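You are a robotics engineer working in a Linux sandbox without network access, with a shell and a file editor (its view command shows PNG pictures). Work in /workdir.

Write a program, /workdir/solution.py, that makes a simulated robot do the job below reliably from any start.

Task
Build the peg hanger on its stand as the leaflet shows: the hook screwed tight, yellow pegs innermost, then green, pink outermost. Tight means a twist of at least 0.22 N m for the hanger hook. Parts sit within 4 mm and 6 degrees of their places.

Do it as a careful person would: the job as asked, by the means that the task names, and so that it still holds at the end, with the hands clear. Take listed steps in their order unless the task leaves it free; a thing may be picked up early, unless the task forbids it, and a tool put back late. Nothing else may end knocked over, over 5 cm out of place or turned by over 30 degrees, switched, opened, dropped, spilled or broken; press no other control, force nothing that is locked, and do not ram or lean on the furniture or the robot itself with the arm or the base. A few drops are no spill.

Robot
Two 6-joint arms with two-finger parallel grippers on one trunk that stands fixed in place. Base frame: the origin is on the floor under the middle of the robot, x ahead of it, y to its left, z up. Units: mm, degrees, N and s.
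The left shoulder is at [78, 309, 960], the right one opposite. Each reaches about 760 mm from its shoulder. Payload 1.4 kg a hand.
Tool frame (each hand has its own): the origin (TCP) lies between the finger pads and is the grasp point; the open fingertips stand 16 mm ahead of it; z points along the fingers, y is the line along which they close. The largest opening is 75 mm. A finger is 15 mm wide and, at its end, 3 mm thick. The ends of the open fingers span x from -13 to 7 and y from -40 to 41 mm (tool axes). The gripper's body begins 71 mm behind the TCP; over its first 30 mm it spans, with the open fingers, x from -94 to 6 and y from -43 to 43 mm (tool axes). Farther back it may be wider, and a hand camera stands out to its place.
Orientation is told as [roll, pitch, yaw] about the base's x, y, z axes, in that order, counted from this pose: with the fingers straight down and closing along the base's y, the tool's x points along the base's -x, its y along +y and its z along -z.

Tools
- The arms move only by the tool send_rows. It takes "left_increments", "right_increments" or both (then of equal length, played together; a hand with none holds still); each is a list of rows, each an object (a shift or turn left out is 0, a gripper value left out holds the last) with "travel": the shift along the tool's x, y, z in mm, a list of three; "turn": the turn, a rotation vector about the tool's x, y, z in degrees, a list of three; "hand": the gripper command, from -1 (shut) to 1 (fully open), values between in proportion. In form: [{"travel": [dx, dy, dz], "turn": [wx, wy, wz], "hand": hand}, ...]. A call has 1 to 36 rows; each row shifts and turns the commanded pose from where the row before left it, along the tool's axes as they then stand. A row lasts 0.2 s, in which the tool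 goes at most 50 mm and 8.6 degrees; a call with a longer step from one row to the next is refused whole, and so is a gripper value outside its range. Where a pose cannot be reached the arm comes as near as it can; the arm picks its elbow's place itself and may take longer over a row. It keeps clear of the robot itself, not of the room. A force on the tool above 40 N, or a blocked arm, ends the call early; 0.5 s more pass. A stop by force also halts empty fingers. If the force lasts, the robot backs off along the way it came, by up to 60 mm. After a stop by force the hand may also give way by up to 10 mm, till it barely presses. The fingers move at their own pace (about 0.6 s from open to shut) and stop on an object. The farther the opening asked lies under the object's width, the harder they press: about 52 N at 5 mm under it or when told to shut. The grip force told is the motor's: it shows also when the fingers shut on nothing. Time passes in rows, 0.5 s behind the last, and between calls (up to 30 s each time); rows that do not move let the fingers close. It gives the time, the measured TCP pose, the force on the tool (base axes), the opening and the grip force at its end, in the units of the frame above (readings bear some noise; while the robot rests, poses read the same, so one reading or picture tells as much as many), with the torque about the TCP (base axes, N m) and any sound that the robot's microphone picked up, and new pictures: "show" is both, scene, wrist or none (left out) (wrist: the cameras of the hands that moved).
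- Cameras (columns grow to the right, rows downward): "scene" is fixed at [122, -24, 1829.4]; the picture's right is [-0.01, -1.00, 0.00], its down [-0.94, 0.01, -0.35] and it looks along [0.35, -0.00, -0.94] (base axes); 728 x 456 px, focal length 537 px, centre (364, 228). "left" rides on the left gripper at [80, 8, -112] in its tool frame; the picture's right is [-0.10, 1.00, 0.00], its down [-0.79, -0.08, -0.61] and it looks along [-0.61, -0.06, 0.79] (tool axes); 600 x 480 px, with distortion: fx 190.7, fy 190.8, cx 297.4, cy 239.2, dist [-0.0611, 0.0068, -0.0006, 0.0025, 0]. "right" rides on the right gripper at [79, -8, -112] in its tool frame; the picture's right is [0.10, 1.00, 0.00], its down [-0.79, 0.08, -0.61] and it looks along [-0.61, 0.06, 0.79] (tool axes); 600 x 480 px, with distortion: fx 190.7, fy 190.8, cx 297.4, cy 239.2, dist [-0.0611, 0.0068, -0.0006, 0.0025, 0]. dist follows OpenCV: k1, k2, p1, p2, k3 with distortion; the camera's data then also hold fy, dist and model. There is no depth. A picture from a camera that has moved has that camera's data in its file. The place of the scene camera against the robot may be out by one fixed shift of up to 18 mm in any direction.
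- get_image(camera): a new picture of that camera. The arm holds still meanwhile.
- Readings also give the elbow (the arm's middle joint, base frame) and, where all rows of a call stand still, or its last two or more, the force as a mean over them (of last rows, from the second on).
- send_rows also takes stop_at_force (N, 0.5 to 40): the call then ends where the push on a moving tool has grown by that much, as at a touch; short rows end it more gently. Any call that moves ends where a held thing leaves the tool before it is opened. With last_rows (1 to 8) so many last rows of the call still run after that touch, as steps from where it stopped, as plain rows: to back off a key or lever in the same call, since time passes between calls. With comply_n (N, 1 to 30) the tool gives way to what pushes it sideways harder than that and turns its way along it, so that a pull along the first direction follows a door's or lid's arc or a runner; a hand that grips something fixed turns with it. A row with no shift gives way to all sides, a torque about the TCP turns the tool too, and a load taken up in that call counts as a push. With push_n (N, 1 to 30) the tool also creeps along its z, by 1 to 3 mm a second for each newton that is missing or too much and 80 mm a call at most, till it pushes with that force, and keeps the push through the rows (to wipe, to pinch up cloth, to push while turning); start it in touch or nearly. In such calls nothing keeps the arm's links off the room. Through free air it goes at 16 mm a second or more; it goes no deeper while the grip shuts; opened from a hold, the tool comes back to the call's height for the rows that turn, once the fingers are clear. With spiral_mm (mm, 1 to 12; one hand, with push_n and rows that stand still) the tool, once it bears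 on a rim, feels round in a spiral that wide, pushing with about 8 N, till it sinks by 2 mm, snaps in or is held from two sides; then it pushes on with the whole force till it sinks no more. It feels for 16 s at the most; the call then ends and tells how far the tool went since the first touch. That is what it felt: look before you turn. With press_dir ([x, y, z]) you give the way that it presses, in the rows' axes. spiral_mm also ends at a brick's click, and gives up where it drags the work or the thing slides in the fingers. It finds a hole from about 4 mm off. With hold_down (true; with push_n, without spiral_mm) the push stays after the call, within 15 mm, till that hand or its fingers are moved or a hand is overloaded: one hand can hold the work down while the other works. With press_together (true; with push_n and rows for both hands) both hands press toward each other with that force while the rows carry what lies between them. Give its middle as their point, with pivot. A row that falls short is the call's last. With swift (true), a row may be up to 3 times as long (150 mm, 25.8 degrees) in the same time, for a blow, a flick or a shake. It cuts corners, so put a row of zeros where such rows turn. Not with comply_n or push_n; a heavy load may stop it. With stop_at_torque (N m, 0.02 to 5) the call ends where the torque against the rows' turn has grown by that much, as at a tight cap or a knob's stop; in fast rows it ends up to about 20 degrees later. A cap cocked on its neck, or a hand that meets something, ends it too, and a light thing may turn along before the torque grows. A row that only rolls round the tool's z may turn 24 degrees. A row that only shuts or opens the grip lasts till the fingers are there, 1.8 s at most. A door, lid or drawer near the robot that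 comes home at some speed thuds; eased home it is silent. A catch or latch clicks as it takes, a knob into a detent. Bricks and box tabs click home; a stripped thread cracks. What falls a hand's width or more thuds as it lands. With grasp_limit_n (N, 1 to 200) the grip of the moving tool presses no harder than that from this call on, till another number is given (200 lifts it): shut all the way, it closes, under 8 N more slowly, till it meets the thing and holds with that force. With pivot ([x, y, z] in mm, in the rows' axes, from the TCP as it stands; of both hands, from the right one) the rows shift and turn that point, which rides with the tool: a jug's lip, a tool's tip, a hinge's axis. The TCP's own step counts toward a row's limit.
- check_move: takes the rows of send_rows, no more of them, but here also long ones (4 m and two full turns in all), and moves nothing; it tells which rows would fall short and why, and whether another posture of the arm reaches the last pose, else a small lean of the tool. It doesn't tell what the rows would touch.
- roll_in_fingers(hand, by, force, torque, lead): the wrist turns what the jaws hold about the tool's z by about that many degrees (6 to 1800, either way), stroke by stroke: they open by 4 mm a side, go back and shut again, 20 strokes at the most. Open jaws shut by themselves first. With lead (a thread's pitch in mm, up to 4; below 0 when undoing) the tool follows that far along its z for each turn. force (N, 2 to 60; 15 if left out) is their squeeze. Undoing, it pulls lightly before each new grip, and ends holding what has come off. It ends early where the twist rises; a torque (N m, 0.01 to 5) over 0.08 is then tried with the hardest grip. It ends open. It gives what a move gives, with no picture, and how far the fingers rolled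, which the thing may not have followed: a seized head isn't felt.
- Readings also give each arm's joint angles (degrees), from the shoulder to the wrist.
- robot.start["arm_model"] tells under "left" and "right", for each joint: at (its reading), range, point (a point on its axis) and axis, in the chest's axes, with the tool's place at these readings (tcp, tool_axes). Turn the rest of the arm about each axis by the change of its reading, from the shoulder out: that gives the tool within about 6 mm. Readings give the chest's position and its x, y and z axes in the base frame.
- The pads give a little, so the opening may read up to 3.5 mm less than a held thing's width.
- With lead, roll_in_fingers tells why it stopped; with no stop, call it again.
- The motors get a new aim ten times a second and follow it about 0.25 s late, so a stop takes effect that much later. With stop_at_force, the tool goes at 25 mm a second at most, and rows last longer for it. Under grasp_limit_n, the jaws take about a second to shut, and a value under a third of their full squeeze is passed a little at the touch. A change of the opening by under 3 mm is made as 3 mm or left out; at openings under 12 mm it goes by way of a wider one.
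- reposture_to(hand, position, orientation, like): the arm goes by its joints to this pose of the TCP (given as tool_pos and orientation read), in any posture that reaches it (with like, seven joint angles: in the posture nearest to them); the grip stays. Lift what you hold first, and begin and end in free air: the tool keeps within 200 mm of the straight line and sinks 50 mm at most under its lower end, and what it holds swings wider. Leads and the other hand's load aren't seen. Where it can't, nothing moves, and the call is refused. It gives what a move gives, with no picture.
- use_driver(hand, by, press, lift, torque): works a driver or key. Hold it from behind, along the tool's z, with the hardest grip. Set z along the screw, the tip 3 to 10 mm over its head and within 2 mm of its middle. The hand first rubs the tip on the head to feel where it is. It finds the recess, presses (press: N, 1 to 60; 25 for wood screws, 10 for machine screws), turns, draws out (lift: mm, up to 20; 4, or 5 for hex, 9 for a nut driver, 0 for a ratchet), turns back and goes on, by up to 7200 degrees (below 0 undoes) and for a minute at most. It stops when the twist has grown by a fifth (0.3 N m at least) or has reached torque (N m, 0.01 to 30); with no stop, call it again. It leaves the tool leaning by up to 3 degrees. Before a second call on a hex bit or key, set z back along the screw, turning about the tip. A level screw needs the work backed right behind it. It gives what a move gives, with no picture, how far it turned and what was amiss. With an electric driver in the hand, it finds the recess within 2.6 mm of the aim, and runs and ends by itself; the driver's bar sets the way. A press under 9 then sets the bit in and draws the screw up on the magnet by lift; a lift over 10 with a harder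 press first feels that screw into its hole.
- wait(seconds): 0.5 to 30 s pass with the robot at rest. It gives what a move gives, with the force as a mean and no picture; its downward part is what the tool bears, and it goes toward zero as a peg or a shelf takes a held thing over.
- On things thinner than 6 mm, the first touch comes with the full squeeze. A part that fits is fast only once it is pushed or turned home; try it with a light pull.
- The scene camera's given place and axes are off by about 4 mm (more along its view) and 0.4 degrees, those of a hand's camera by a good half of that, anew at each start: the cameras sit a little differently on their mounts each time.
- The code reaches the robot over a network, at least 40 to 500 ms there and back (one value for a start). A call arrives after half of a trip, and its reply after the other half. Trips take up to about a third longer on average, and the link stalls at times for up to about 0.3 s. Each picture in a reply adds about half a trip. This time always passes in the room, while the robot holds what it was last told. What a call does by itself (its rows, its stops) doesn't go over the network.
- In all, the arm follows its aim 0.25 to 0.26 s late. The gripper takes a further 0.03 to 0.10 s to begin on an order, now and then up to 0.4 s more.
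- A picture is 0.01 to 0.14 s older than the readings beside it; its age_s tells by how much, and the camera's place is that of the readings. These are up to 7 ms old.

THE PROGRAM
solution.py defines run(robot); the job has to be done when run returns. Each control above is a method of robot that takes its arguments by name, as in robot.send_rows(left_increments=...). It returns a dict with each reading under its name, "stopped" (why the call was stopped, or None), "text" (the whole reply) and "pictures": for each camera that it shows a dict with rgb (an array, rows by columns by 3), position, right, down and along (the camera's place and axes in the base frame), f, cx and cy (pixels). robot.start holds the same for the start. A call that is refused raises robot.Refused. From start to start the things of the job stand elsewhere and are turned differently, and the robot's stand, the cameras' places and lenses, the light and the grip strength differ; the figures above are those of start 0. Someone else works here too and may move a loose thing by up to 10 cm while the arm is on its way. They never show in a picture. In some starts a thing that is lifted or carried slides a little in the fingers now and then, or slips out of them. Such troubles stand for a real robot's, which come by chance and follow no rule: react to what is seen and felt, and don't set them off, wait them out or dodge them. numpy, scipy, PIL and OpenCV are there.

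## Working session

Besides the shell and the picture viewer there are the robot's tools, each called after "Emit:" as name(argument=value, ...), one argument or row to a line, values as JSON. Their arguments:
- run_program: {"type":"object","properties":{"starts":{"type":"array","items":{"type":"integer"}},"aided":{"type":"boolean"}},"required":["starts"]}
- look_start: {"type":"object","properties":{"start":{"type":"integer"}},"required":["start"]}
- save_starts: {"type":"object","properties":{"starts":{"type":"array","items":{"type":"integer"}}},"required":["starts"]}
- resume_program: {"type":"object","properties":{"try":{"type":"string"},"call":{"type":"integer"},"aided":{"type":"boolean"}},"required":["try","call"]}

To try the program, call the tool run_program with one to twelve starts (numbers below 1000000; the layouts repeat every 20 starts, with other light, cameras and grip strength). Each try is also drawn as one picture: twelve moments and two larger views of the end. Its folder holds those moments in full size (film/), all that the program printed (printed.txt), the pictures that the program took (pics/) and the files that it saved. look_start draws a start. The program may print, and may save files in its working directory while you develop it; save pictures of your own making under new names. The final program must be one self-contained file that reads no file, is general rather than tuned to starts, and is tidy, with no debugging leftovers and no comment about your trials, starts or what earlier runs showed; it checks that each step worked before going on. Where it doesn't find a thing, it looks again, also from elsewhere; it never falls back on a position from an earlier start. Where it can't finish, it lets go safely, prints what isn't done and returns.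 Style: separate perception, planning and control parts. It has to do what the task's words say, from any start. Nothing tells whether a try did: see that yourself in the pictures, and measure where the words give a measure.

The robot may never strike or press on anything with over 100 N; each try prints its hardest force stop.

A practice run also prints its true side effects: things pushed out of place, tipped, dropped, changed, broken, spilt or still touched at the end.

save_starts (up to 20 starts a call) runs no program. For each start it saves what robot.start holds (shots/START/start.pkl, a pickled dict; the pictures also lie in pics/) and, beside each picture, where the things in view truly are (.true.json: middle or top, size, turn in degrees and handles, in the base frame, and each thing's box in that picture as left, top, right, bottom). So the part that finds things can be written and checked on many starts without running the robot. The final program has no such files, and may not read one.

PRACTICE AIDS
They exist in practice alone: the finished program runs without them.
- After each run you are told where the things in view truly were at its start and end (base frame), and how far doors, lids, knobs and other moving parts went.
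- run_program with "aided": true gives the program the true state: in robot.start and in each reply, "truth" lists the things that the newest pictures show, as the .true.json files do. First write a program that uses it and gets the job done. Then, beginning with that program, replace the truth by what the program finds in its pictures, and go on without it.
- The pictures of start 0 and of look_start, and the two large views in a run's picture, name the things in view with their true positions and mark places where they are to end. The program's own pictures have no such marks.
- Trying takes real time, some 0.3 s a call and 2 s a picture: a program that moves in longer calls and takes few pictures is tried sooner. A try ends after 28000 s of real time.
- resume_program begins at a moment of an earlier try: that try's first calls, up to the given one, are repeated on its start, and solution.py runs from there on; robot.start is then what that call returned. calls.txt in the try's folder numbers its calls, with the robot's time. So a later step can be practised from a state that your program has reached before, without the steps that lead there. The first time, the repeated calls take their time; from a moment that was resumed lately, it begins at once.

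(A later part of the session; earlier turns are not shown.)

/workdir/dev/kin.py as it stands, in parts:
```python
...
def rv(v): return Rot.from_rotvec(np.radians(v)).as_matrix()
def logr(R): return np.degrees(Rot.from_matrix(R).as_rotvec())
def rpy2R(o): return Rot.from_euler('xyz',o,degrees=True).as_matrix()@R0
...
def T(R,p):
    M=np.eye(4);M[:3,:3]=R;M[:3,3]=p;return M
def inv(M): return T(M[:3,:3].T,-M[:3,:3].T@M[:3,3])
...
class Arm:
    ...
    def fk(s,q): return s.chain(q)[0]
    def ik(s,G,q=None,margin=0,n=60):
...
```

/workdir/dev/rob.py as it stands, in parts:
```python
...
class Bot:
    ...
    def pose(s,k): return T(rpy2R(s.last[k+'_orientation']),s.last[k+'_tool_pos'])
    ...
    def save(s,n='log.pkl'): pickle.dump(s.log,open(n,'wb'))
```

```bash
cd /workdir; ls runs/003_start0 runs/003_start0/pics | head -80; head -c 5000 runs/003_start0/printed.txt
```

```text
runs/003_start0:
calls.txt
film
film.png
log.pkl
pics
printed.txt
solution.py

runs/003_start0/pics:
000_left.json
000_left.png
000_right.json
000_right.png
000_scene.json
000_scene.png
001_left.json
001_left.png
004_left.json
004_left.png
005_left.json
005_left.png
007_left.json
007_left.png
008_left.json
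008_left.png
009_left.json
009_left.png
010_left.json
010_left.png
012_left.json
012_left.png
013_left.json
013_left.png
014_left.json
014_left.png
015_left.json
015_left.png
017_left.json
017_left.png
018_left.json
018_left.png
019_right.json
019_right.png
021_right.json
021_right.png
022_right.json
022_right.png
023_right.json
023_right.png
024_right.json
024_right.png
026_right.json
026_right.png
027_right.json
027_right.png
028_scene.json
028_scene.png
/workdir/runs/003_start0 2 ['Refused', 'start']
ik 0.0
arms left t 2.0 pos [455.6 301.4 900.6] err [-3.6  1.4  2.4] [ 0.   0.4 -0.3] F [-5.2, 0.1, 0.2] Tq [0.0, 0.06, -0.03] w 75.0 0.0 q [-0.2 29.7 84.3 56.5 90.  -0.5] None
time: 2.0
left_tool_pos: [455.6, 301.4, 900.6]
left_orientation: [0.0, -9.6, -0.3]
left_ft_force: [-5.2, 0.1, 0.2]
left_torque: [0.0, 0.06, -0.03]
left_gripper_width: 75.0
left_grasp_force: 0.0
left_joint angles: [-0.2, 29.7, 0.0, 84.3, 56.5, 90.0, -0.5]
left_elbow: [211.2, 300.1, 1189.0]
right_tool_pos: [241.5, -486.7, 998.1]
right_orientation: [-0.3, -0.2, -0.3]
right_ft_force: [-0.5, -0.3, -0.4]
right_torque: [0.02, 0.02, 0.0]
right_gripper_width: 75.0
right_grasp_force: 0.0
right_joint angles: [-39.6, 4.3, 0.0, 96.0, 79.3, 90.1, -39.3]
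right_elbow: [91.0, -325.0, 1223.0]
left joints allow a turn about the tool's z of: [120.0, -120.0]
chest position: [-0.0, -0.1, 960.1]
chest axes: [[1.0, 0.0, 0.0], [0.0, 1.0, 0.0], [0.0, 0.0, 1.0]]
{'stopped': None, 'time': 2.0, 'left_tool_pos': [455.6, 301.4, 900.6], 'left_orientation': [0.0, -9.6, -0.3], 'left_ft_force': [-5.2, 0.1, 0.2], 'left_torque': [0.0, 0.06, -0.03], 'left_gripper_width': 75.0, 'left_grasp_force': 0.0, 'left_joint angles': [-0.2, 29.7, 0.0, 84.3, 56.5, 90.0, -0.5], 'left_elbow': [211.2, 300.1, 1189.0], 'right_tool_pos': [241.5, -486.7, 998.1], 'right_orientation': [-0.3, -0.2, -0.3], 'right_ft_force': [-0.5, -0.3, -0.4], 'right_torque': [0.02, 0.02, 0.0], 'right_gripper_width': 75.0, 'right_grasp_force': 0.0, 'right_joint angles': [-39.6, 4.3, 0.0, 96.0, 79.3, 90.1, -39.3], 'right_elbow': [91.0, -325.0, 1223.0], "left joints allow a turn about the tool's z of": [120.0, -120.0], 'chest position': [-0.0, -0.1, 960.1], 'chest axes': [[1.0, 0.0, 0.0], [0.0, 1.0, 0.0], [0.0, 0.0, 1.0]], 'truth': [{'name': 'hanger hub', 'centre': [551.0, 158.0, 765.0], 'size': [52.0, 52.0, 51.0], 'yaw': -94.0, 'tilt': 0, 'foot_top_z': [740.0, 791.0]}, {'name': 'hanger arm', 'centre': [414.0, 295.0, 761.0], 'size': [150.0, 30.0, 30.0], 'yaw': -74.0, 'tilt': 0, 'foot_top_z': [746.0, 776.0]}, {'name': 'hanger arm', 'centre': [462.0, 308.0, 761.0], 'size': [150.0, 30.0, 30.0], 'yaw': -74.0, 'tilt': 0, 'foot_top_z': [746.0, 776.0]}, {'name': 'hanger arm', 'centre': [510.0, 322.0, 761.0], 'size': [150.0, 30.0, 30.0], 'yaw': -74.0, 'tilt': 0, 'foot_top_z': [746.0, 776.0]}, {'name': 'hanger arm', 'centre': [558.0, 336.0, 761.0], 'size': [150.0, 30.0, 30.0], 'yaw': -74.0, 'tilt': 0, 'foot_top_z': [746.0, 776.0]}, {'name': 'hanging peg', 'centre': [510.0, -369.0, 797.0], 'size':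 [24.0, 24.0, 92.0], 'yaw': -90.0, 'tilt': 0, 'foot_top_z': [751.0, 843.0]}, {'name': 'hanging peg', 'centre': [460.0, -231.0, 797.0], 'size': [24.0, 24.0, 92.0], 'yaw': -90.0, 'tilt': 0, 'foot_top_z': [751.0, 843.0]}, {'name': 'hanging peg', 'centre': [460.0, -369.0, 797.0], 'size': [24.0, 24.0, 92.0], 'yaw': -90.0, 'tilt': 0, 'foot_top_z': [751.0, 843.0]}, {'name': 'hanging peg', 'centre': [560.0, -369.0, 797.0], 'size': [24.0, 24.0, 92.0], 'yaw': -90.0, 'tilt': 0, 'foot_top_z': [751.0, 843.0]}, {'name': 'hanging peg', 'centre': [460.0, -323.0, 797.0], 'size': [24.0, 24.0, 92.0], 'yaw': -90.0, 'tilt': 0, 'foot_top_z': [751.0, 843.0]}, {'name': 'hanging peg', 'centre': [510.0, -277.0, 797.0], 'size': [24.0, 24.0, 92.0], 'yaw': -90.0, 'tilt': 0, 'foot_top_z': [751.0, 843.0]}, {'name': 'hanging peg', 'centre': [560.0, -231.0, 797.0], 'size': [24.0, 24.0, 92.0], 'yaw': -90.0, 'tilt': 0, 'foot_top_z': [751.0, 843.0]}, {'name': 'hanging peg', 'centre': [510.0, -231.0, 797.0], 'size': [24.0, 24.0, 92.0], 'yaw': -90.0, 'tilt': 0, 'foot_top_z': [751.0, 843.0]}, {'name': 'hanging peg', 'centre': [560.0, -277.0, 797.0], 'size': [24.0, 24.0, 92.0], 'yaw': -90.0, 'tilt': 0, 'foot_top_z': [751.0, 843.0]}, {'name': 'hanging peg', 'centre': [560.0, -323.0, 797.0], 'size': [24.0, 24.0, 92.0], 'yaw': -90.0, 'tilt': 0, 'foot_top_z': [751.0, 843.0]}, {'name': 'hanging peg', 'centre': [460.0, -277.0, 797.0], 'size': [24.0, 24.0, 92.0], 'yaw': -90.0, 'tilt': 0, 'foot_top_z': [751.0, 843.0]}]}
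still left t 2.8 pos [455.6 301.  900.7] err [-3.6  1.   2.5] [ 0.   0.4 -0.4] F [-2.6, 0.3, 0.1] Tq [0.02, 0.08, -0.03] w 75.0 0.0 q [-0.1 29.6 84.3 56.5 89.9 -0.5] None
still left t 3.6 pos [455.6 301.  900.7] err [-3.6  1.   2.5] [ 0.   0.4 -0.4] F [-2.0, -0.6, 0.0] Tq [0.0, 0.02, -0.01] w 75.0 0.0 q [-0.1 29.7 84.3 56.5 89.9 -0.5] None
ik 0.0
arms left t 4.5 pos [472.6 300.7 837.2] err [1.3 0.7 8. ] [-0.  -0.6 -0.3] F [0.3, -0.6, 1.5] Tq [-0.01, 0.07, -0.02] w 75.0 0.1 q [-0.1 36.4 88.6 44.4 89.9 -0.3] None
ik 0.0
arms left t 6.7 pos [491.9 354.4 830.5] err [ 0.5 -0.4  3.5] [ 0.4 -0.7  0.1] F [-4.6, -2.1, 0.0] Tq [0.08, -0.04, 0.04] w 75.0 0.1 q [ -9.   37.9  87.5  46.5  71.6 -67.8] None
ik 0.0
hub left t 8.5 pos [488.7 179.5 883.9] err [ -5.9   1.  -10. ] [-0.   2.  -0.5] F [-1.0, 0.3, -2.4] Tq [-0.01, 0.01, -0.03] w 75.0 0.0 q [14.9 25.3 97.4 29.3 86.7 -4.6] None
ik 0.0
hub left t 9.5 pos [527.5 167.6 826.9] e
```

```bash
cd /workdir; cat > dev/mont.py <<'E'
import sys
from PIL import Image,ImageDraw
# usage: mont.py out cols scale crop(x0,y0,x1,y1|-) files...
out,cols,sc,crop=sys.argv[1],int(sys.argv[2]),float(sys.argv[3]),sys.argv[4]
ims=[]
for f in sys.argv[5:]:
    im=Image.open(f).convert('RGB')
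    if crop!='-': im=im.crop(tuple(map(int,crop.split(','))))
    im=im.resize((int(im.width*sc),int(im.height*sc)),Image.BICUBIC)
    if ('left' in f or 'right' in f) and '/pics/' in f: im=im.rotate(180)
    ImageDraw.Draw(im).text((3,3),f.split('/')[-1],fill=(255,0,0));ims.append(im)
w=max(i.width for i in ims);h=max(i.height for i in ims)
W=Image.new('RGB',(w*cols,h*((len(ims)+cols-1)//cols)))
for i,im in enumerate(ims):W.paste(im,((i%cols)*w,(i//cols)*h))
W.save(out)
E
P=runs/003_start0/pics; python3 dev/mont.py v/a.png 3 1.25 100,60,500,380 $P/{004,005,008,010,012,014,015,017}_left.png $P/021_right.png;  python3 dev/mont.py v/b.png 2 1.75 100,60,500,380 $P/{022,024,026}_right.png $P/013_left.png
```

```text
(no output)
```

View /workdir/v/a.png

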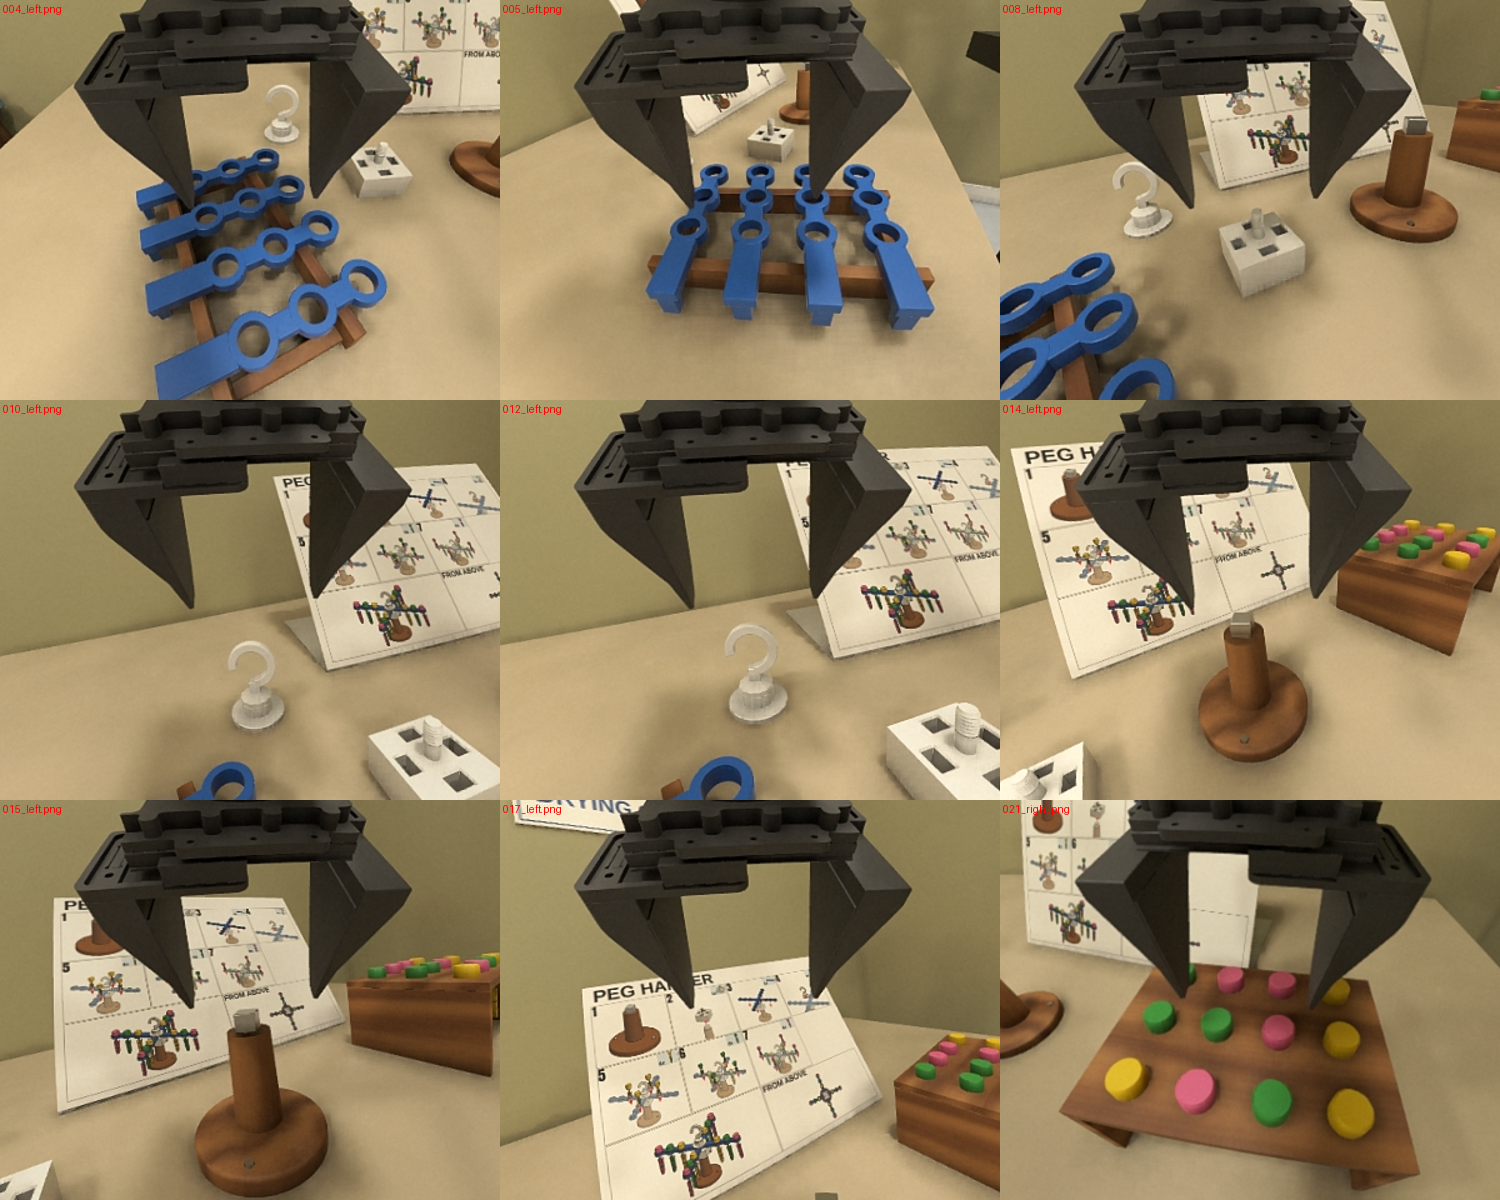

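View /workdir/v/b.png

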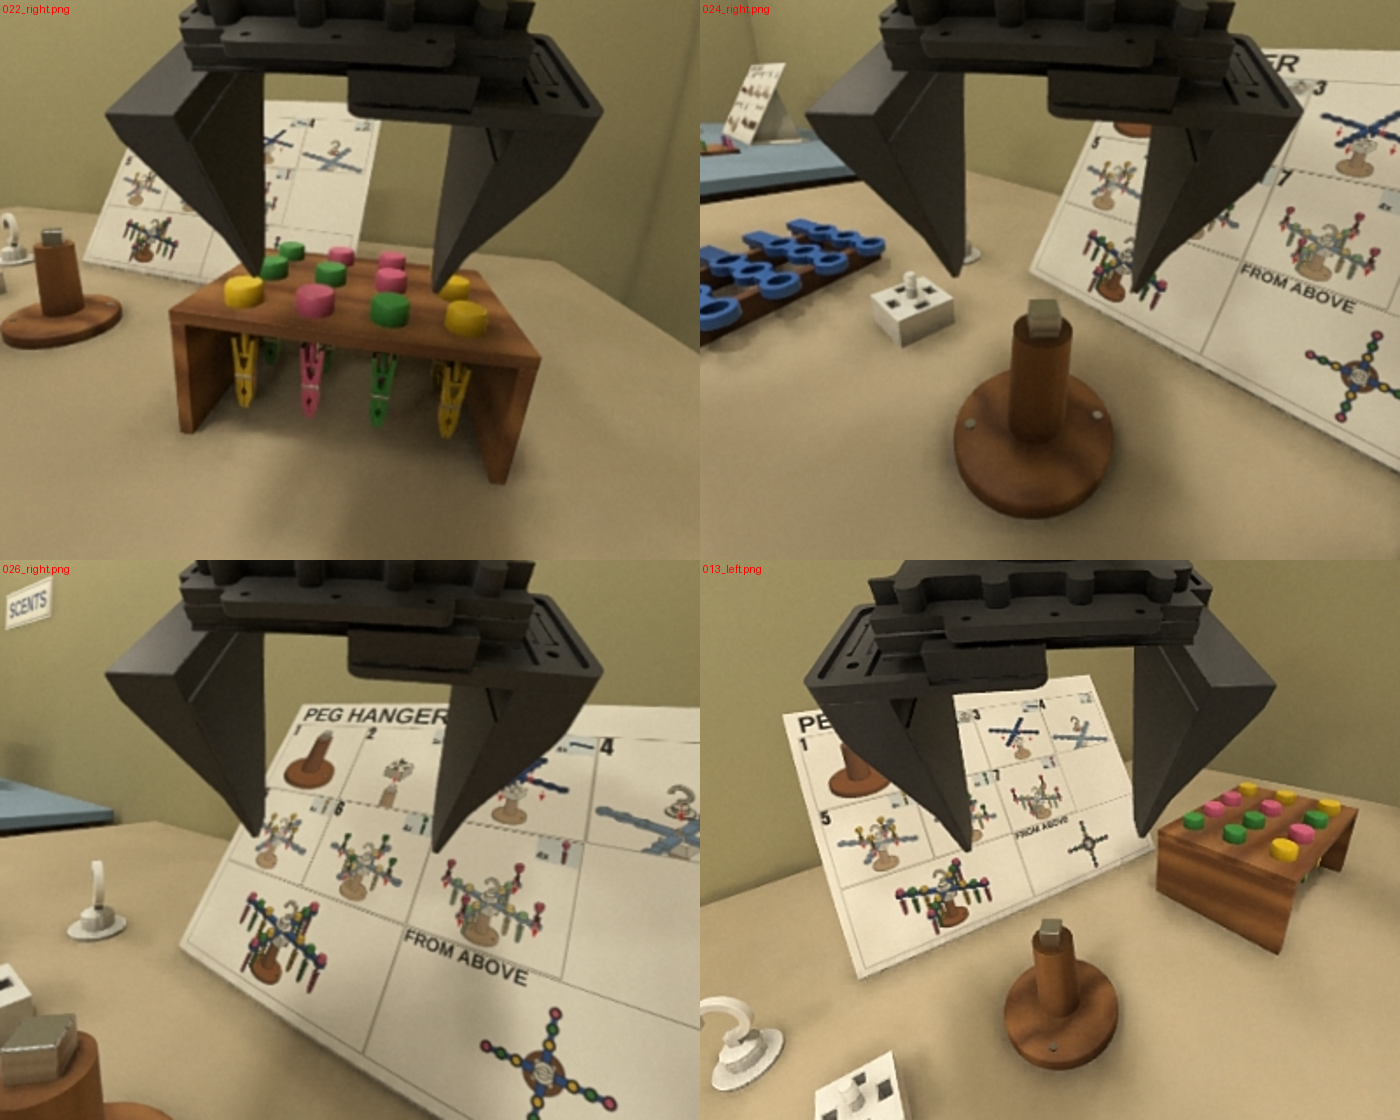

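```bash
cd /workdir; cat > dev/zoom.py <<'E'
import sys
from PIL import Image,ImageDraw
# zoom.py out cols size file:cx,cy,half ...   (coordinates in the 180-turned picture for wrist cameras)
out,cols,size=sys.argv[1],int(sys.argv[2]),int(sys.argv[3]);ims=[]
for a in sys.argv[4:]:
    f,c=a.split(':');cx,cy,h=map(int,c.split(','))
    im=Image.open(f).convert('RGB')
    if im.size==(600,480): im=im.rotate(180)
    im=im.crop((cx-h,cy-h,cx+h,cy+h)).resize((size,size),Image.BICUBIC)
    ImageDraw.Draw(im).text((3,3),a.split('/')[-1],fill=(255,0,0));ims.append(im)
W=Image.new('RGB',(size*cols,size*((len(ims)+cols-1)//cols)))
for i,im in enumerate(ims):W.paste(im,((i%cols)*size,(i//cols)*size))
W.save(out)
E
P=runs/003_start0/pics; python3 dev/zoom.py v/a.png 3 500 $P/012_left.png:460,375,60 $P/012_left.png:305,320,48 $P/005_left.png:385,330,70 $P/026_right.png:130,380,50 $P/022_right.png:295,295,50 $P/004_left.png:330,360,70
cat > dev/chk.py <<'E'
import sys,pickle;sys.path.insert(0,'dev')
from kin import *
np.set_printoptions(suppress=True,linewidth=200,precision=2)
L=pickle.load(open('runs/003_start0/log.pkl','rb'))
A={s:Arm(L[0],s) for s in('left','right')}
for d in L[1:]:
    for k in A:
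        if d['pictures'] and k in d['pictures']:
            q=np.array(d[k+'_joint angles'])[A[k].I];P=T(rpy2R(d[k+'_orientation']),d[k+'_tool_pos']);F=A[k].fk(q)
            qc,_=A[k].ik(d['cmd'][k],q);qm,_=A[k].ik(P,q)
            p=d['pictures'][k];C=T(np.array([p['right'],p['down'],p['along']]).T,p['position']);X=inv(P)@C
            print(k,'fk-read',F[:3,3]-P[:3,3],'q-qcmd',qm-qc,'cam',X[:3,3],logr(X[:3,:3]))
E
python3 dev/chk.py
```

```text
left fk-read [-0.31  0.26 -0.27] q-qcmd [-0.18 -0.52  0.24  0.68 -0.08 -0.48] cam [  79.37    7.49 -111.4 ] [-28.51 -31.37  91.74]
left fk-read [ 0.15 -0.15 -0.26] q-qcmd [-0.09 -0.93 -0.39  0.72 -0.07 -0.38] cam [  79.39    7.18 -110.9 ] [-28.49 -31.36  91.67]
left fk-read [-0.39 -0.19  0.38] q-qcmd [ 0.17 -0.86  0.63 -0.55  0.3   0.22] cam [  79.37    7.79 -111.37] [-28.51 -31.38  91.75]
left fk-read [ 0.26 -0.01  0.33] q-qcmd [-0.19  0.92  0.43  0.63 -0.79 -0.33] cam [  79.58    7.47 -111.3 ] [-28.47 -31.4   91.73]
left fk-read [-0.04  0.25 -0.35] q-qcmd [-0.44 -0.82  0.62  0.88 -0.92 -0.49] cam [  79.55    7.32 -111.15] [-28.48 -31.36  91.75]
left fk-read [-0.53 -0.12 -0.43] q-qcmd [-0.05  0.53 -0.53 -0.65 -0.68 -0.19] cam [  79.59    7.45 -111.06] [-28.53 -31.39  91.69]
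left fk-read [0.19 0.19 0.49] q-qcmd [ 0.02 -1.03  0.71  0.61  0.21 -0.43] cam [  79.84    7.02 -111.3 ] [-28.57 -31.36  91.73]
left fk-read [0.2  0.01 0.89] q-qcmd [-0.01 -0.74  0.85  0.58  0.19 -0.4 ] cam [  79.78    7.18 -111.47] [-28.53 -31.34  91.74]
left fk-read [-0.11 -0.55  0.05] q-qcmd [-0.08 -0.21  0.47 -0.69 -0.57 -0.17] cam [  79.22    7.37 -111.24] [-28.54 -31.36  91.79]
left fk-read [ 0.4   0.18 -0.1 ] q-qcmd [ 0.38 -1.04  0.54  0.78 -0.27  0.25] cam [  79.18    7.88 -111.19] [-28.48 -31.46  91.75]
left fk-read [0.19 0.52 0.2 ] q-qcmd [ 0.14  0.86 -0.66  0.68 -0.38  0.26] cam [  79.71    7.62 -111.2 ] [-28.47 -31.35  91.72]
left fk-read [ 0.22 -0.02 -0.16] q-qcmd [ 0.28  0.26  0.39 -0.66  0.62  0.18] cam [  79.6     7.15 -111.16] [-28.57 -31.32  91.75]
left fk-read [ 0.1  -0.28  0.01] q-qcmd [ 0.09  0.44 -0.23 -0.65 -0.38  0.49] cam [  79.33    7.41 -111.68] [-28.44 -31.38  91.75]
right fk-read [-0.01  0.27  0.11] q-qcmd [-0.23 -1.59  1.92 -1.34 -0.46 -0.32] cam [  80.1    -7.55 -111.59] [-30.6  -27.74  81.06]
right fk-read [-0.03 -0.38 -0.11] q-qcmd [-0.14 -1.15  0.07  0.08 -0.45 -0.24] cam [  80.4    -7.95 -111.65] [-30.62 -27.72  81.03]
right fk-read [ 0.37 -0.05  0.46] q-qcmd [-0.29  0.61 -0.34  0.24 -0.48 -0.23] cam [  79.98   -7.81 -112.11] [-30.59 -27.67  81.04]
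right fk-read [ 0.33 -0.16 -0.13] q-qcmd [-0.11 -1.06  1.51 -1.41  0.61  0.56] cam [  80.21   -7.51 -111.98] [-30.59 -27.73  81.04]
right fk-read [ 0.27 -0.32  0.13] q-qcmd [ 0.07 -0.64 -0.48  0.45  0.72  0.47] cam [  80.07   -7.35 -112.04] [-30.55 -27.72  81.06]
right fk-read [ 0.13  0.26 -0.03] q-qcmd [ 0.31  1.63 -0.28  1.26 -0.02  0.19] cam [  80.29   -7.71 -112.13] [-30.6  -27.73  81.05]
right fk-read [ 0.16 -0.07  0.01] q-qcmd [ 0.25  0.61  0.2  -0.68  0.47  0.24] cam [  79.91   -8.08 -111.88] [-30.63 -27.75  81.08]
```

View /workdir/v/a.png

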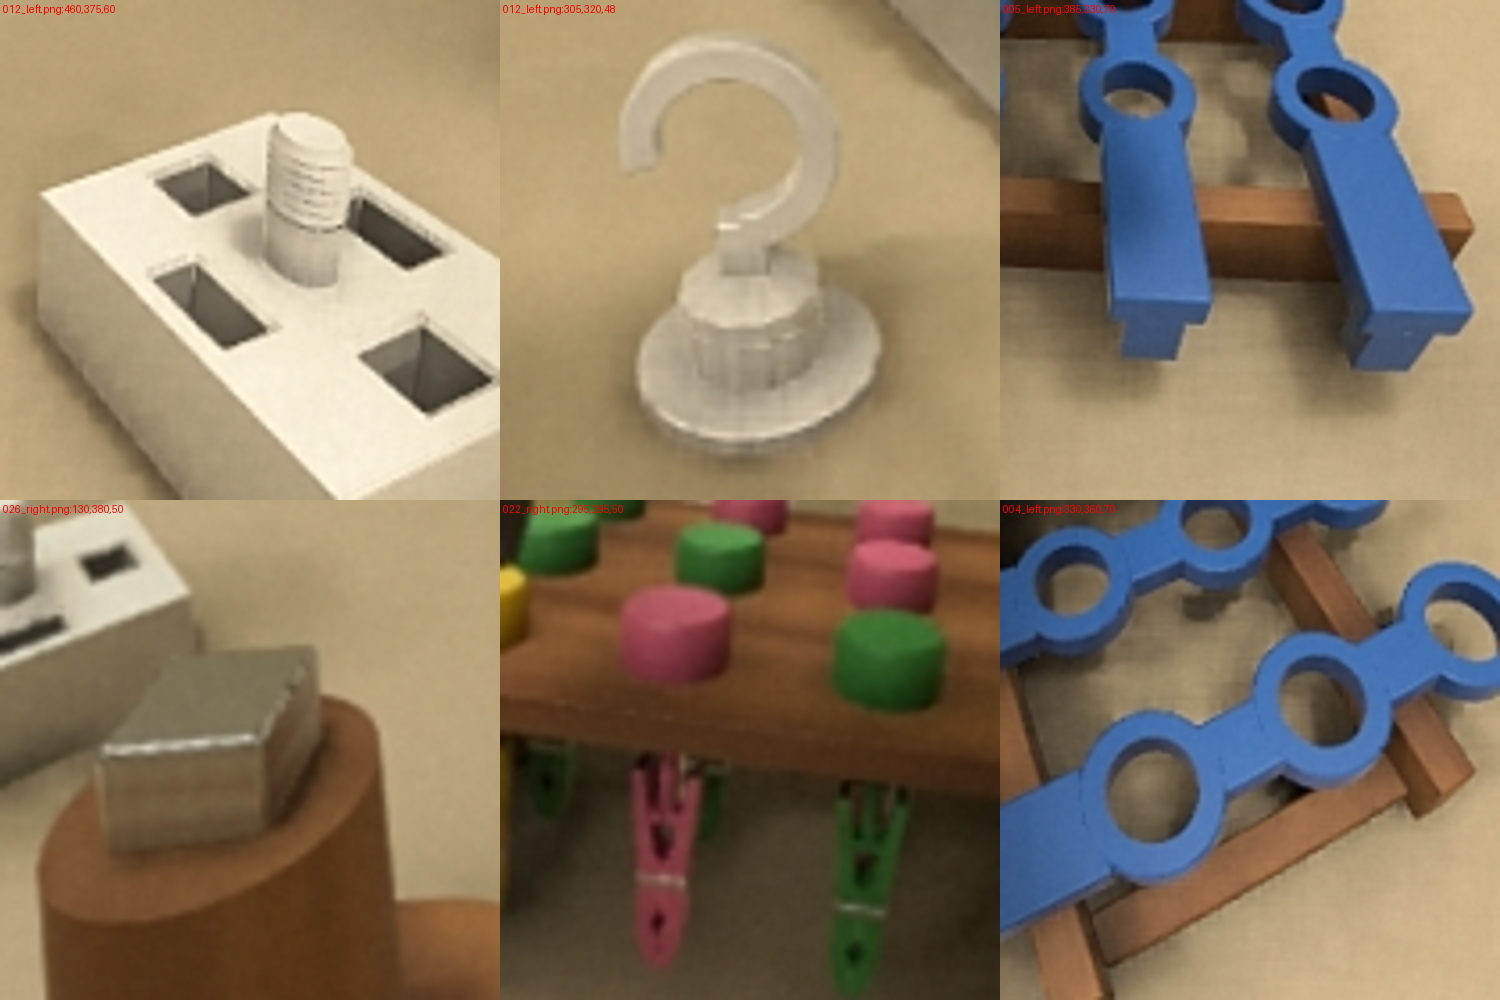

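```bash
cd /workdir; cat > dev/vis.py <<'E'
import cv2
from kin import *
def xf(M,P): return P@M[:3,:3].T+M[:3,3]
def shift(x=0,y=0,z=0,yaw=0): return T(rv([0,0,yaw]),[x,y,z])
def rect(x0,x1,y0,y1): return np.array([[x0,y0],[x1,y0],[x1,y1],[x0,y1]],float)
def ngon(r,n,a0=0):
    a=np.radians(a0)+np.arange(n)*2*np.pi/n;return r*np.c_[np.cos(a),np.sin(a)]
class Prism:
    def __init__(s,shape,z0,z1,at=np.eye(4),holes=(),edges='tbs',n=None):
        s.z0,s.z1,s.at,s.holes,s.edges,s.n=z0,z1,at,holes,edges,n
        s.to=inv(at);s.r=None
        if np.isscalar(shape): s.r=shape
        else:
            s.v=np.asarray(shape,float);e=np.roll(s.v,-1,0)-s.v;s.len=np.linalg.norm(e,axis=1);s.e=e/s.len[:,None]
            s.nr=np.c_[s.e[:,1],-s.e[:,0]];s.off=(s.nr*s.v).sum(1)
    def depth(s,P):
        Q=xf(s.to,P)
        side=s.r-np.hypot(Q[:,0],Q[:,1]) if s.r else (s.off-Q[:,:2]@s.nr.T).min(1)
        return side,np.minimum(Q[:,2]-s.z0,s.z1-Q[:,2])
    def span(s,o,D,grow=0):
        o=xf(s.to,o);D=D@s.to[:3,:3].T
        dz=np.where(np.abs(D[:,2])<1e-9,1e-9,D[:,2])
        a=(s.z0-grow-o[2])/dz;b=(s.z1+grow-o[2])/dz;t0=np.minimum(a,b);t1=np.maximum(a,b)
        if s.r:
            A=D[:,0]**2+D[:,1]**2+1e-12;B=D[:,:2]@o[:2];disc=B*B-A*(o[:2]@o[:2]-(s.r+grow)**2)
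            q=np.sqrt(np.maximum(disc,0));return np.maximum(t0,(-B-q)/A),np.where(disc>0,np.minimum(t1,(-B+q)/A),-1e9)
        den=D[:,:2]@s.nr.T;den=np.where(np.abs(den)<1e-9,1e-9,den);t=(s.off+grow-s.nr@o[:2])/den
        return np.maximum(t0,np.where(den<0,t,-1e9).max(1)),np.minimum(t1,np.where(den>0,t,1e9).min(1))
    def blocks(s,o,D,grow):
        t0,t1=s.span(o,D,grow);t0=np.maximum(t0,0);t1=np.minimum(t1,1);hit=t1>t0
        if s.holes and hit.any():
            for h in s.holes:
                a,b=h.span(o,D,-grow+.05);hit&=~((a<=t0)&(b>=t1))
        return hit
    def rims(s,step,ref):
        P=[];Tn=[]
        if s.r:
            n=max(12,int(2*np.pi*ref.r/step));a=(np.arange(n)+.5)*2*np.pi/n
            xy=s.r*np.c_[np.cos(a),np.sin(a)];t=np.c_[-np.sin(a),np.cos(a)]
        else:
            xy=[];t=[]
            for v,e,l,l0 in zip(s.v,s.e,s.len,ref.len):
                n=max(1,int(l0/step));xy.append(v+np.outer((np.arange(n)+1)/(n+1)*l,e));t.append(np.tile(e,(n,1)))
            xy=np.vstack(xy);t=np.vstack(t)
        for c,z in(('t',s.z1),('b',s.z0)):
            if c in s.edges:P.append(np.c_[xy,np.full(len(xy),z)]);Tn.append(np.c_[t,np.zeros(len(xy))])
        if not P:return np.zeros((0,3)),np.zeros((0,3))
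        return xf(s.at,np.vstack(P)),np.vstack(Tn)@s.at[:3,:3].T
    def sides(s,eye,step,ref):
        if 's' not in s.edges and 'o' not in s.edges:return np.zeros((0,3)),np.zeros((0,3))
        o=xf(s.to,eye)
        if s.r:
            d=np.hypot(o[0],o[1]);a=np.arctan2(o[1],o[0])+np.array([-1,1])*np.arccos(min(1,s.r/d));xy=s.r*np.c_[np.cos(a),np.sin(a)]
        else: xy=s.v
        n=max(1,int((ref.z1-ref.z0)/step));z=s.z0+(np.arange(n)+1)/(n+1)*(s.z1-s.z0)
        P=np.c_[np.repeat(xy,n,0),np.tile(z,len(xy))]
        return xf(s.at,P),np.tile(s.at[:3,2],(len(P),1))
class Shape:
    def __init__(s,prisms,step=2.5,ref=None):
        s.prisms=prisms;s.step=step;s.ref=ref or s
        s.all=[(p,i,p) for i,p in enumerate(prisms)]+[(h,i,p) for i,p in enumerate(prisms) for h in p.holes]
        R=[p.rims(step,r[0]) for (p,_,_),r in zip(s.all,s.ref.all)]
        s.P=np.vstack([r[0] for r in R]);s.Tn=np.vstack([r[1] for r in R]);s.own=np.concatenate([[i]*len(r[0]) for i,r in enumerate(R)]).astype(int)
        s.keep=s.exposed(s.P,s.own) if ref is None else ref.keep
    def exposed(s,P,own):
        ok=np.ones(len(P),bool)
        for j,(p,_,parent) in enumerate(s.all):
            a,b=p.depth(P)
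            if p is parent:
                inside=(a>.3)&(b>-.01)
                for h in p.holes: c,d=h.depth(P);inside&=~((c>-.1)&(d>-.1))
                flush=np.array([abs(q.z1-p.z1)<.01 and np.allclose(q.at[:3,2],p.at[:3,2]) for q,_,_ in s.all])[own]
                ok&=~(inside&((b>.01)|flush)&(own!=j))
            else: ok&=~((a>.1)&(b>-.01)&(own!=j))
        return ok
    def edges(s,eye):
        R=[p.sides(eye,s.step,r[0]) for (p,_,_),r in zip(s.all,s.ref.all)]
        own=np.concatenate([[i]*len(r[0]) for i,r in enumerate(R)]).astype(int)
        return np.vstack([s.P[s.keep]]+[r[0] for r in R]),np.vstack([s.Tn[s.keep]]+[r[1] for r in R]),np.r_[s.own[s.keep],own]
    def blocks(s,eye,P,grow=-.15):
        D=P-eye;hit=np.zeros(len(P),bool)
        for p in s.prisms:hit|=p.blocks(eye,D,grow)
        return hit
class Cam:
    def __init__(s,p):
        u,_,vt=np.linalg.svd(np.array([p['right'],p['down'],p['along']]).T)
        s.read=T(u@vt,p['position']);s.pose=s.read.copy()
        s.f=np.array([p['f'],p.get('fy',p['f'])]);s.c=np.array([p['cx'],p['cy']]);s.k=np.array(p.get('dist',np.zeros(5)),float)
        s.rgb=p['rgb'];s.img=p['rgb'].astype(np.float32);s.h,s.w=s.rgb.shape[:2]
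    def pix(s,Q):
        z=np.maximum(Q[...,2],1);x=np.clip(Q[...,0]/z,-2.2,2.2);y=np.clip(Q[...,1]/z,-2.2,2.2);r=x*x+y*y;k1,k2,p1,p2,k3=s.k
        g=1+r*(k1+r*(k2+r*k3))
        return np.stack([x*g+2*p1*x*y+p2*(r+2*x*x),y*g+p1*(r+2*y*y)+2*p2*x*y],-1)*s.f+s.c+PIXOFF
    def project(s,P): return s.pix(xf(inv(s.pose),np.asarray(P,float)))
    def rays(s,uv):
        K=np.array([[s.f[0],0,s.c[0]+PIXOFF],[0,s.f[1],s.c[1]+PIXOFF],[0,0,1]])
        n=cv2.undistortPointsIter(np.asarray(uv,float).reshape(-1,1,2),K,s.k,None,None,(3,30,1e-8)).reshape(-1,2)
        return np.c_[n,np.ones(len(n))]@s.pose[:3,:3].T
    def on_plane(s,uv,z):
        D=s.rays(uv);return s.pose[:3,3]+D*((z-s.pose[2,3])/D[:,2])[:,None]
    def sample(s,uv,img=None):
        uv=uv.astype(np.float32);return cv2.remap(s.img if img is None else img,uv[...,0],uv[...,1],cv2.INTER_CUBIC,borderMode=cv2.BORDER_REPLICATE)
PIXOFF=-.5
def visible(cam,objs,which,mask=None):
    """edge points of objs[which]; objs: name->(shape,pose)"""
    sh,M=objs[which];eye=cam.pose[:3,3]
    P,Tn,own=sh.edges(xf(inv(M),eye));W=xf(M,P);Q=xf(inv(cam.pose),W);uv=cam.pix(Q)
    ok=(Q[:,2]>20)&(uv>6).all(1)&(uv[:,0]<cam.w-7)&(uv[:,1]<cam.h-7)&(np.hypot(Q[:,0],Q[:,1])<2.1*Q[:,2])
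    if mask is not None:
        i=np.flatnonzero(ok);ok[i]=~mask[uv[i,1].round().astype(int),uv[i,0].round().astype(int)]
    for k,(o,N) in objs.items():
        i=np.flatnonzero(ok)
        if len(i)==0:break
        Ni=inv(N);ok[i]=~o.blocks(xf(Ni,eye),xf(Ni,W[i]),-.15 if k==which else -.15)
    t=cam.project(W+.1*Tn@M[:3,:3].T)-uv;l=np.linalg.norm(t,axis=1)
    ok&=l>.015*cam.f[0]/np.maximum(Q[:,2],1)
    i=np.flatnonzero(ok);t=t[i]/l[i,None]
    return i,P[i],uv[i],np.c_[-t[:,1],t[:,0]],own[i]
def seek(cam,uv,n,reach,floor=3.):
    """offset along n of the best edge, strength"""
    s=np.arange(-reach-1,reach+1.01,.5);t=np.c_[n[:,1],-n[:,0]]
    base=uv[:,None]+s[None,:,None]*n[:,None]
    prof=sum(cam.sample(base+k*t[:,None]) for k in(-.7,0,.7))/3
    g=np.linalg.norm(prof[:,2:]-prof[:,:-2],axis=2)/np.sqrt(3);s=s[1:-1]
    peak=(g[:,1:-1]>=g[:,:-2])&(g[:,1:-1]>g[:,2:])&(g[:,1:-1]>floor)
    sc=np.where(peak,np.sqrt(g[:,1:-1])*np.exp(-.5*(s[1:-1]/(.6*reach))**2),0);j=sc.argmax(1)+1;r=np.arange(len(uv))
    a,b,c=g[r,j-1],g[r,j],g[r,j+1]
    return s[j]+.25*(a-c)/np.minimum(a-2*b+c,-1e-6),np.where(sc.max(1)>0,b,0)
def draw(cam,objs,mask=None,sc=3,crop=None,names=None):
    im=cv2.resize(cam.rgb,None,fx=sc,fy=sc,interpolation=cv2.INTER_CUBIC)
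    for k in names or objs:
        for p in visible(cam,objs,k,mask)[2]:
            cv2.circle(im,tuple(np.round(((p+.5)*sc-.5)*16).astype(int)),16,(255,0,0),-1,cv2.LINE_AA,4)
    if cam.w==600: im=im[::-1,::-1]
    if crop: im=im[crop[1]*sc:crop[3]*sc,crop[0]*sc:crop[2]*sc]
    return np.ascontiguousarray(im)
def tile(ims,cols,out):
    from PIL import Image
    h=max(i.shape[0] for i in ims);w=max(i.shape[1] for i in ims);W=np.zeros((h*((len(ims)+cols-1)//cols),w*cols,3),np.uint8)
    for i,m in enumerate(ims):W[i//cols*h:i//cols*h+m.shape[0],i%cols*w:i%cols*w+m.shape[1]]=m
    Image.fromarray(W).save(out)
E
cat > dev/models.py <<'E'
from vis import *
D0=dict(base_r=50,base_h=10,post_r=17,post_h=88,ten_w=16,ten_h=100,
 hub_w=52,hub_h=26,stud_r=5,stud_h=51,sock_r=16,sock_a=9.5,sock_b=13.5,
 arm_t=8,bar_w=18,ring_R=15,ring_r=10,ring0=-16,ring1=22,ring2=60,neck=12,tong_x0=-72,tong_x1=-64,tong_w=12,tong_z=-30,arm_x0=-75,
 peg_r=12,peg_h=12,rack_x=150,rack_y=190,rack_z=91,rack_t=8,rack_leg=8,
 fl_r=25,fl_h=4,boss_r=14,boss_h=20,hook_R=23,hook_r=16,hook_z=56,hook_t=6)
def shapes(d,ref=None):
    g=type('d',(),d);S={}
    S['stand']=[Prism(g.base_r,0,g.base_h),Prism(g.post_r,g.base_h,g.post_h),Prism(rect(-g.ten_w/2,g.ten_w/2,-g.ten_w/2,g.ten_w/2),g.post_h,g.ten_h)]
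    h=g.hub_w/2
    S['hub']=[Prism(rect(-h,h,-h,h),0,g.hub_h,holes=[Prism(rect(g.sock_r-g.sock_a/2,g.sock_r+g.sock_a/2,-g.sock_b/2,g.sock_b/2),2,g.hub_h,shift(yaw=90*i),edges='t') for i in range(4)]),Prism(g.stud_r,g.hub_h,g.stud_h,edges='ts')]
    t=-g.arm_t;hole=lambda x:Prism(g.ring_r,t,0,shift(x),edges='tb')
    S['arm']=[Prism(g.ring_R,t,0,shift(x),holes=[hole(x)]) for x in(g.ring0,g.ring1,g.ring2)]+[Prism(rect(g.arm_x0,g.ring0-11,-g.bar_w/2,g.bar_w/2),t,0)]+[Prism(rect(a+12,b-12,-g.neck/2,g.neck/2),t,0,edges='tb') for a,b in((g.ring0,g.ring1),(g.ring1,g.ring2))]+[Prism(rect(g.tong_x0,g.tong_x1,-g.tong_w/2,g.tong_w/2),g.tong_z,t,edges='bs')]
    S['peg']=[Prism(g.peg_r,-g.peg_h,0)]
    a,b=g.rack_x/2,g.rack_y/2
    S['rack']=[Prism(rect(-a,a,-b,b),g.rack_z-g.rack_t,g.rack_z,edges='t'),Prism(rect(-a,a,-b,-b+g.rack_leg),0,g.rack_z-g.rack_t,edges='bs'),Prism(rect(-a,a,b-g.rack_leg,b),0,g.rack_z-g.rack_t,edges='bs')]
    up=T(rv([90,0,0]),[0,0,g.hook_z]);w=g.hook_t/2
    S['hook']=[Prism(g.fl_r,0,g.fl_h),Prism(g.boss_r,g.fl_h,g.boss_h),Prism(g.hook_R,-w,w,up,holes=[Prism(g.hook_r,-w,w,up,edges='tb'),Prism([[0,0],[-40,-8],[-40,-40],[0,-40]],-w,w,up,edges='')],edges='tb')]
    return {k:Shape(v,5 if k=='rack' else 2.5,ref and ref[k]) for k,v in S.items()}
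def hand_mask(rgb):
    g=cv2.GaussianBlur(rgb.astype(np.float32),(0,0),1);m=((g.max(2)-g.min(2))<22)&(g.max(2)<110)
    m=cv2.morphologyEx(m.astype(np.uint8),cv2.MORPH_OPEN,np.ones((3,3)));n,l=cv2.connectedComponents(m)
    return cv2.dilate((l==l[440,300]).astype(np.uint8),np.ones((9,9)))>0
def scene0(S,x):
    O={'stand':(S['stand'],shift(x['sx'],x['sy'],740,x['syaw'])),'hub':(S['hub'],shift(x['hx'],x['hy'],740,x['hyaw'])),'hook':(S['hook'],shift(x['kx'],x['ky'],740,x['kyaw'])),'rack':(S['rack'],shift(510,-300,740))}
    for i in range(4):O[f'arm{i}']=(S['arm'],shift(x['ax'],x['ay'],776,x['ayaw'])@shift(0,50*(i-1.5)))
    for i,a in enumerate((460,510,560)):
        for j,b in enumerate((-231,-277,-323,-369)):O[f'peg{i}{j}']=(S['peg'],shift(a,b,843))
    return O
X0=dict(sx=525,sy=0,syaw=45,hx=551,hy=158,hyaw=-94,kx=665,ky=245,kyaw=120,ax=486,ay=315.25,ayaw=-74)
E
cat > dev/t1.py <<'E'
import sys,pickle;sys.path.insert(0,'dev')
from models import *
L=pickle.load(open('runs/003_start0/log.pkl','rb'))
S=shapes(D0);O=scene0(S,X0)
C=[Cam(p) for d in L[1:] if d['pictures'] for p in d['pictures'].values()]
tile([draw(C[i],O,hand_mask(C[i].rgb),2,(150,130,500,400)) for i in(1,4,7,9,14,17)]+[draw(C[-1],O,None,2,(150,120,500,330))],2,'v/a.png')
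E
python3 dev/t1.py
```

```text
(no output)
```

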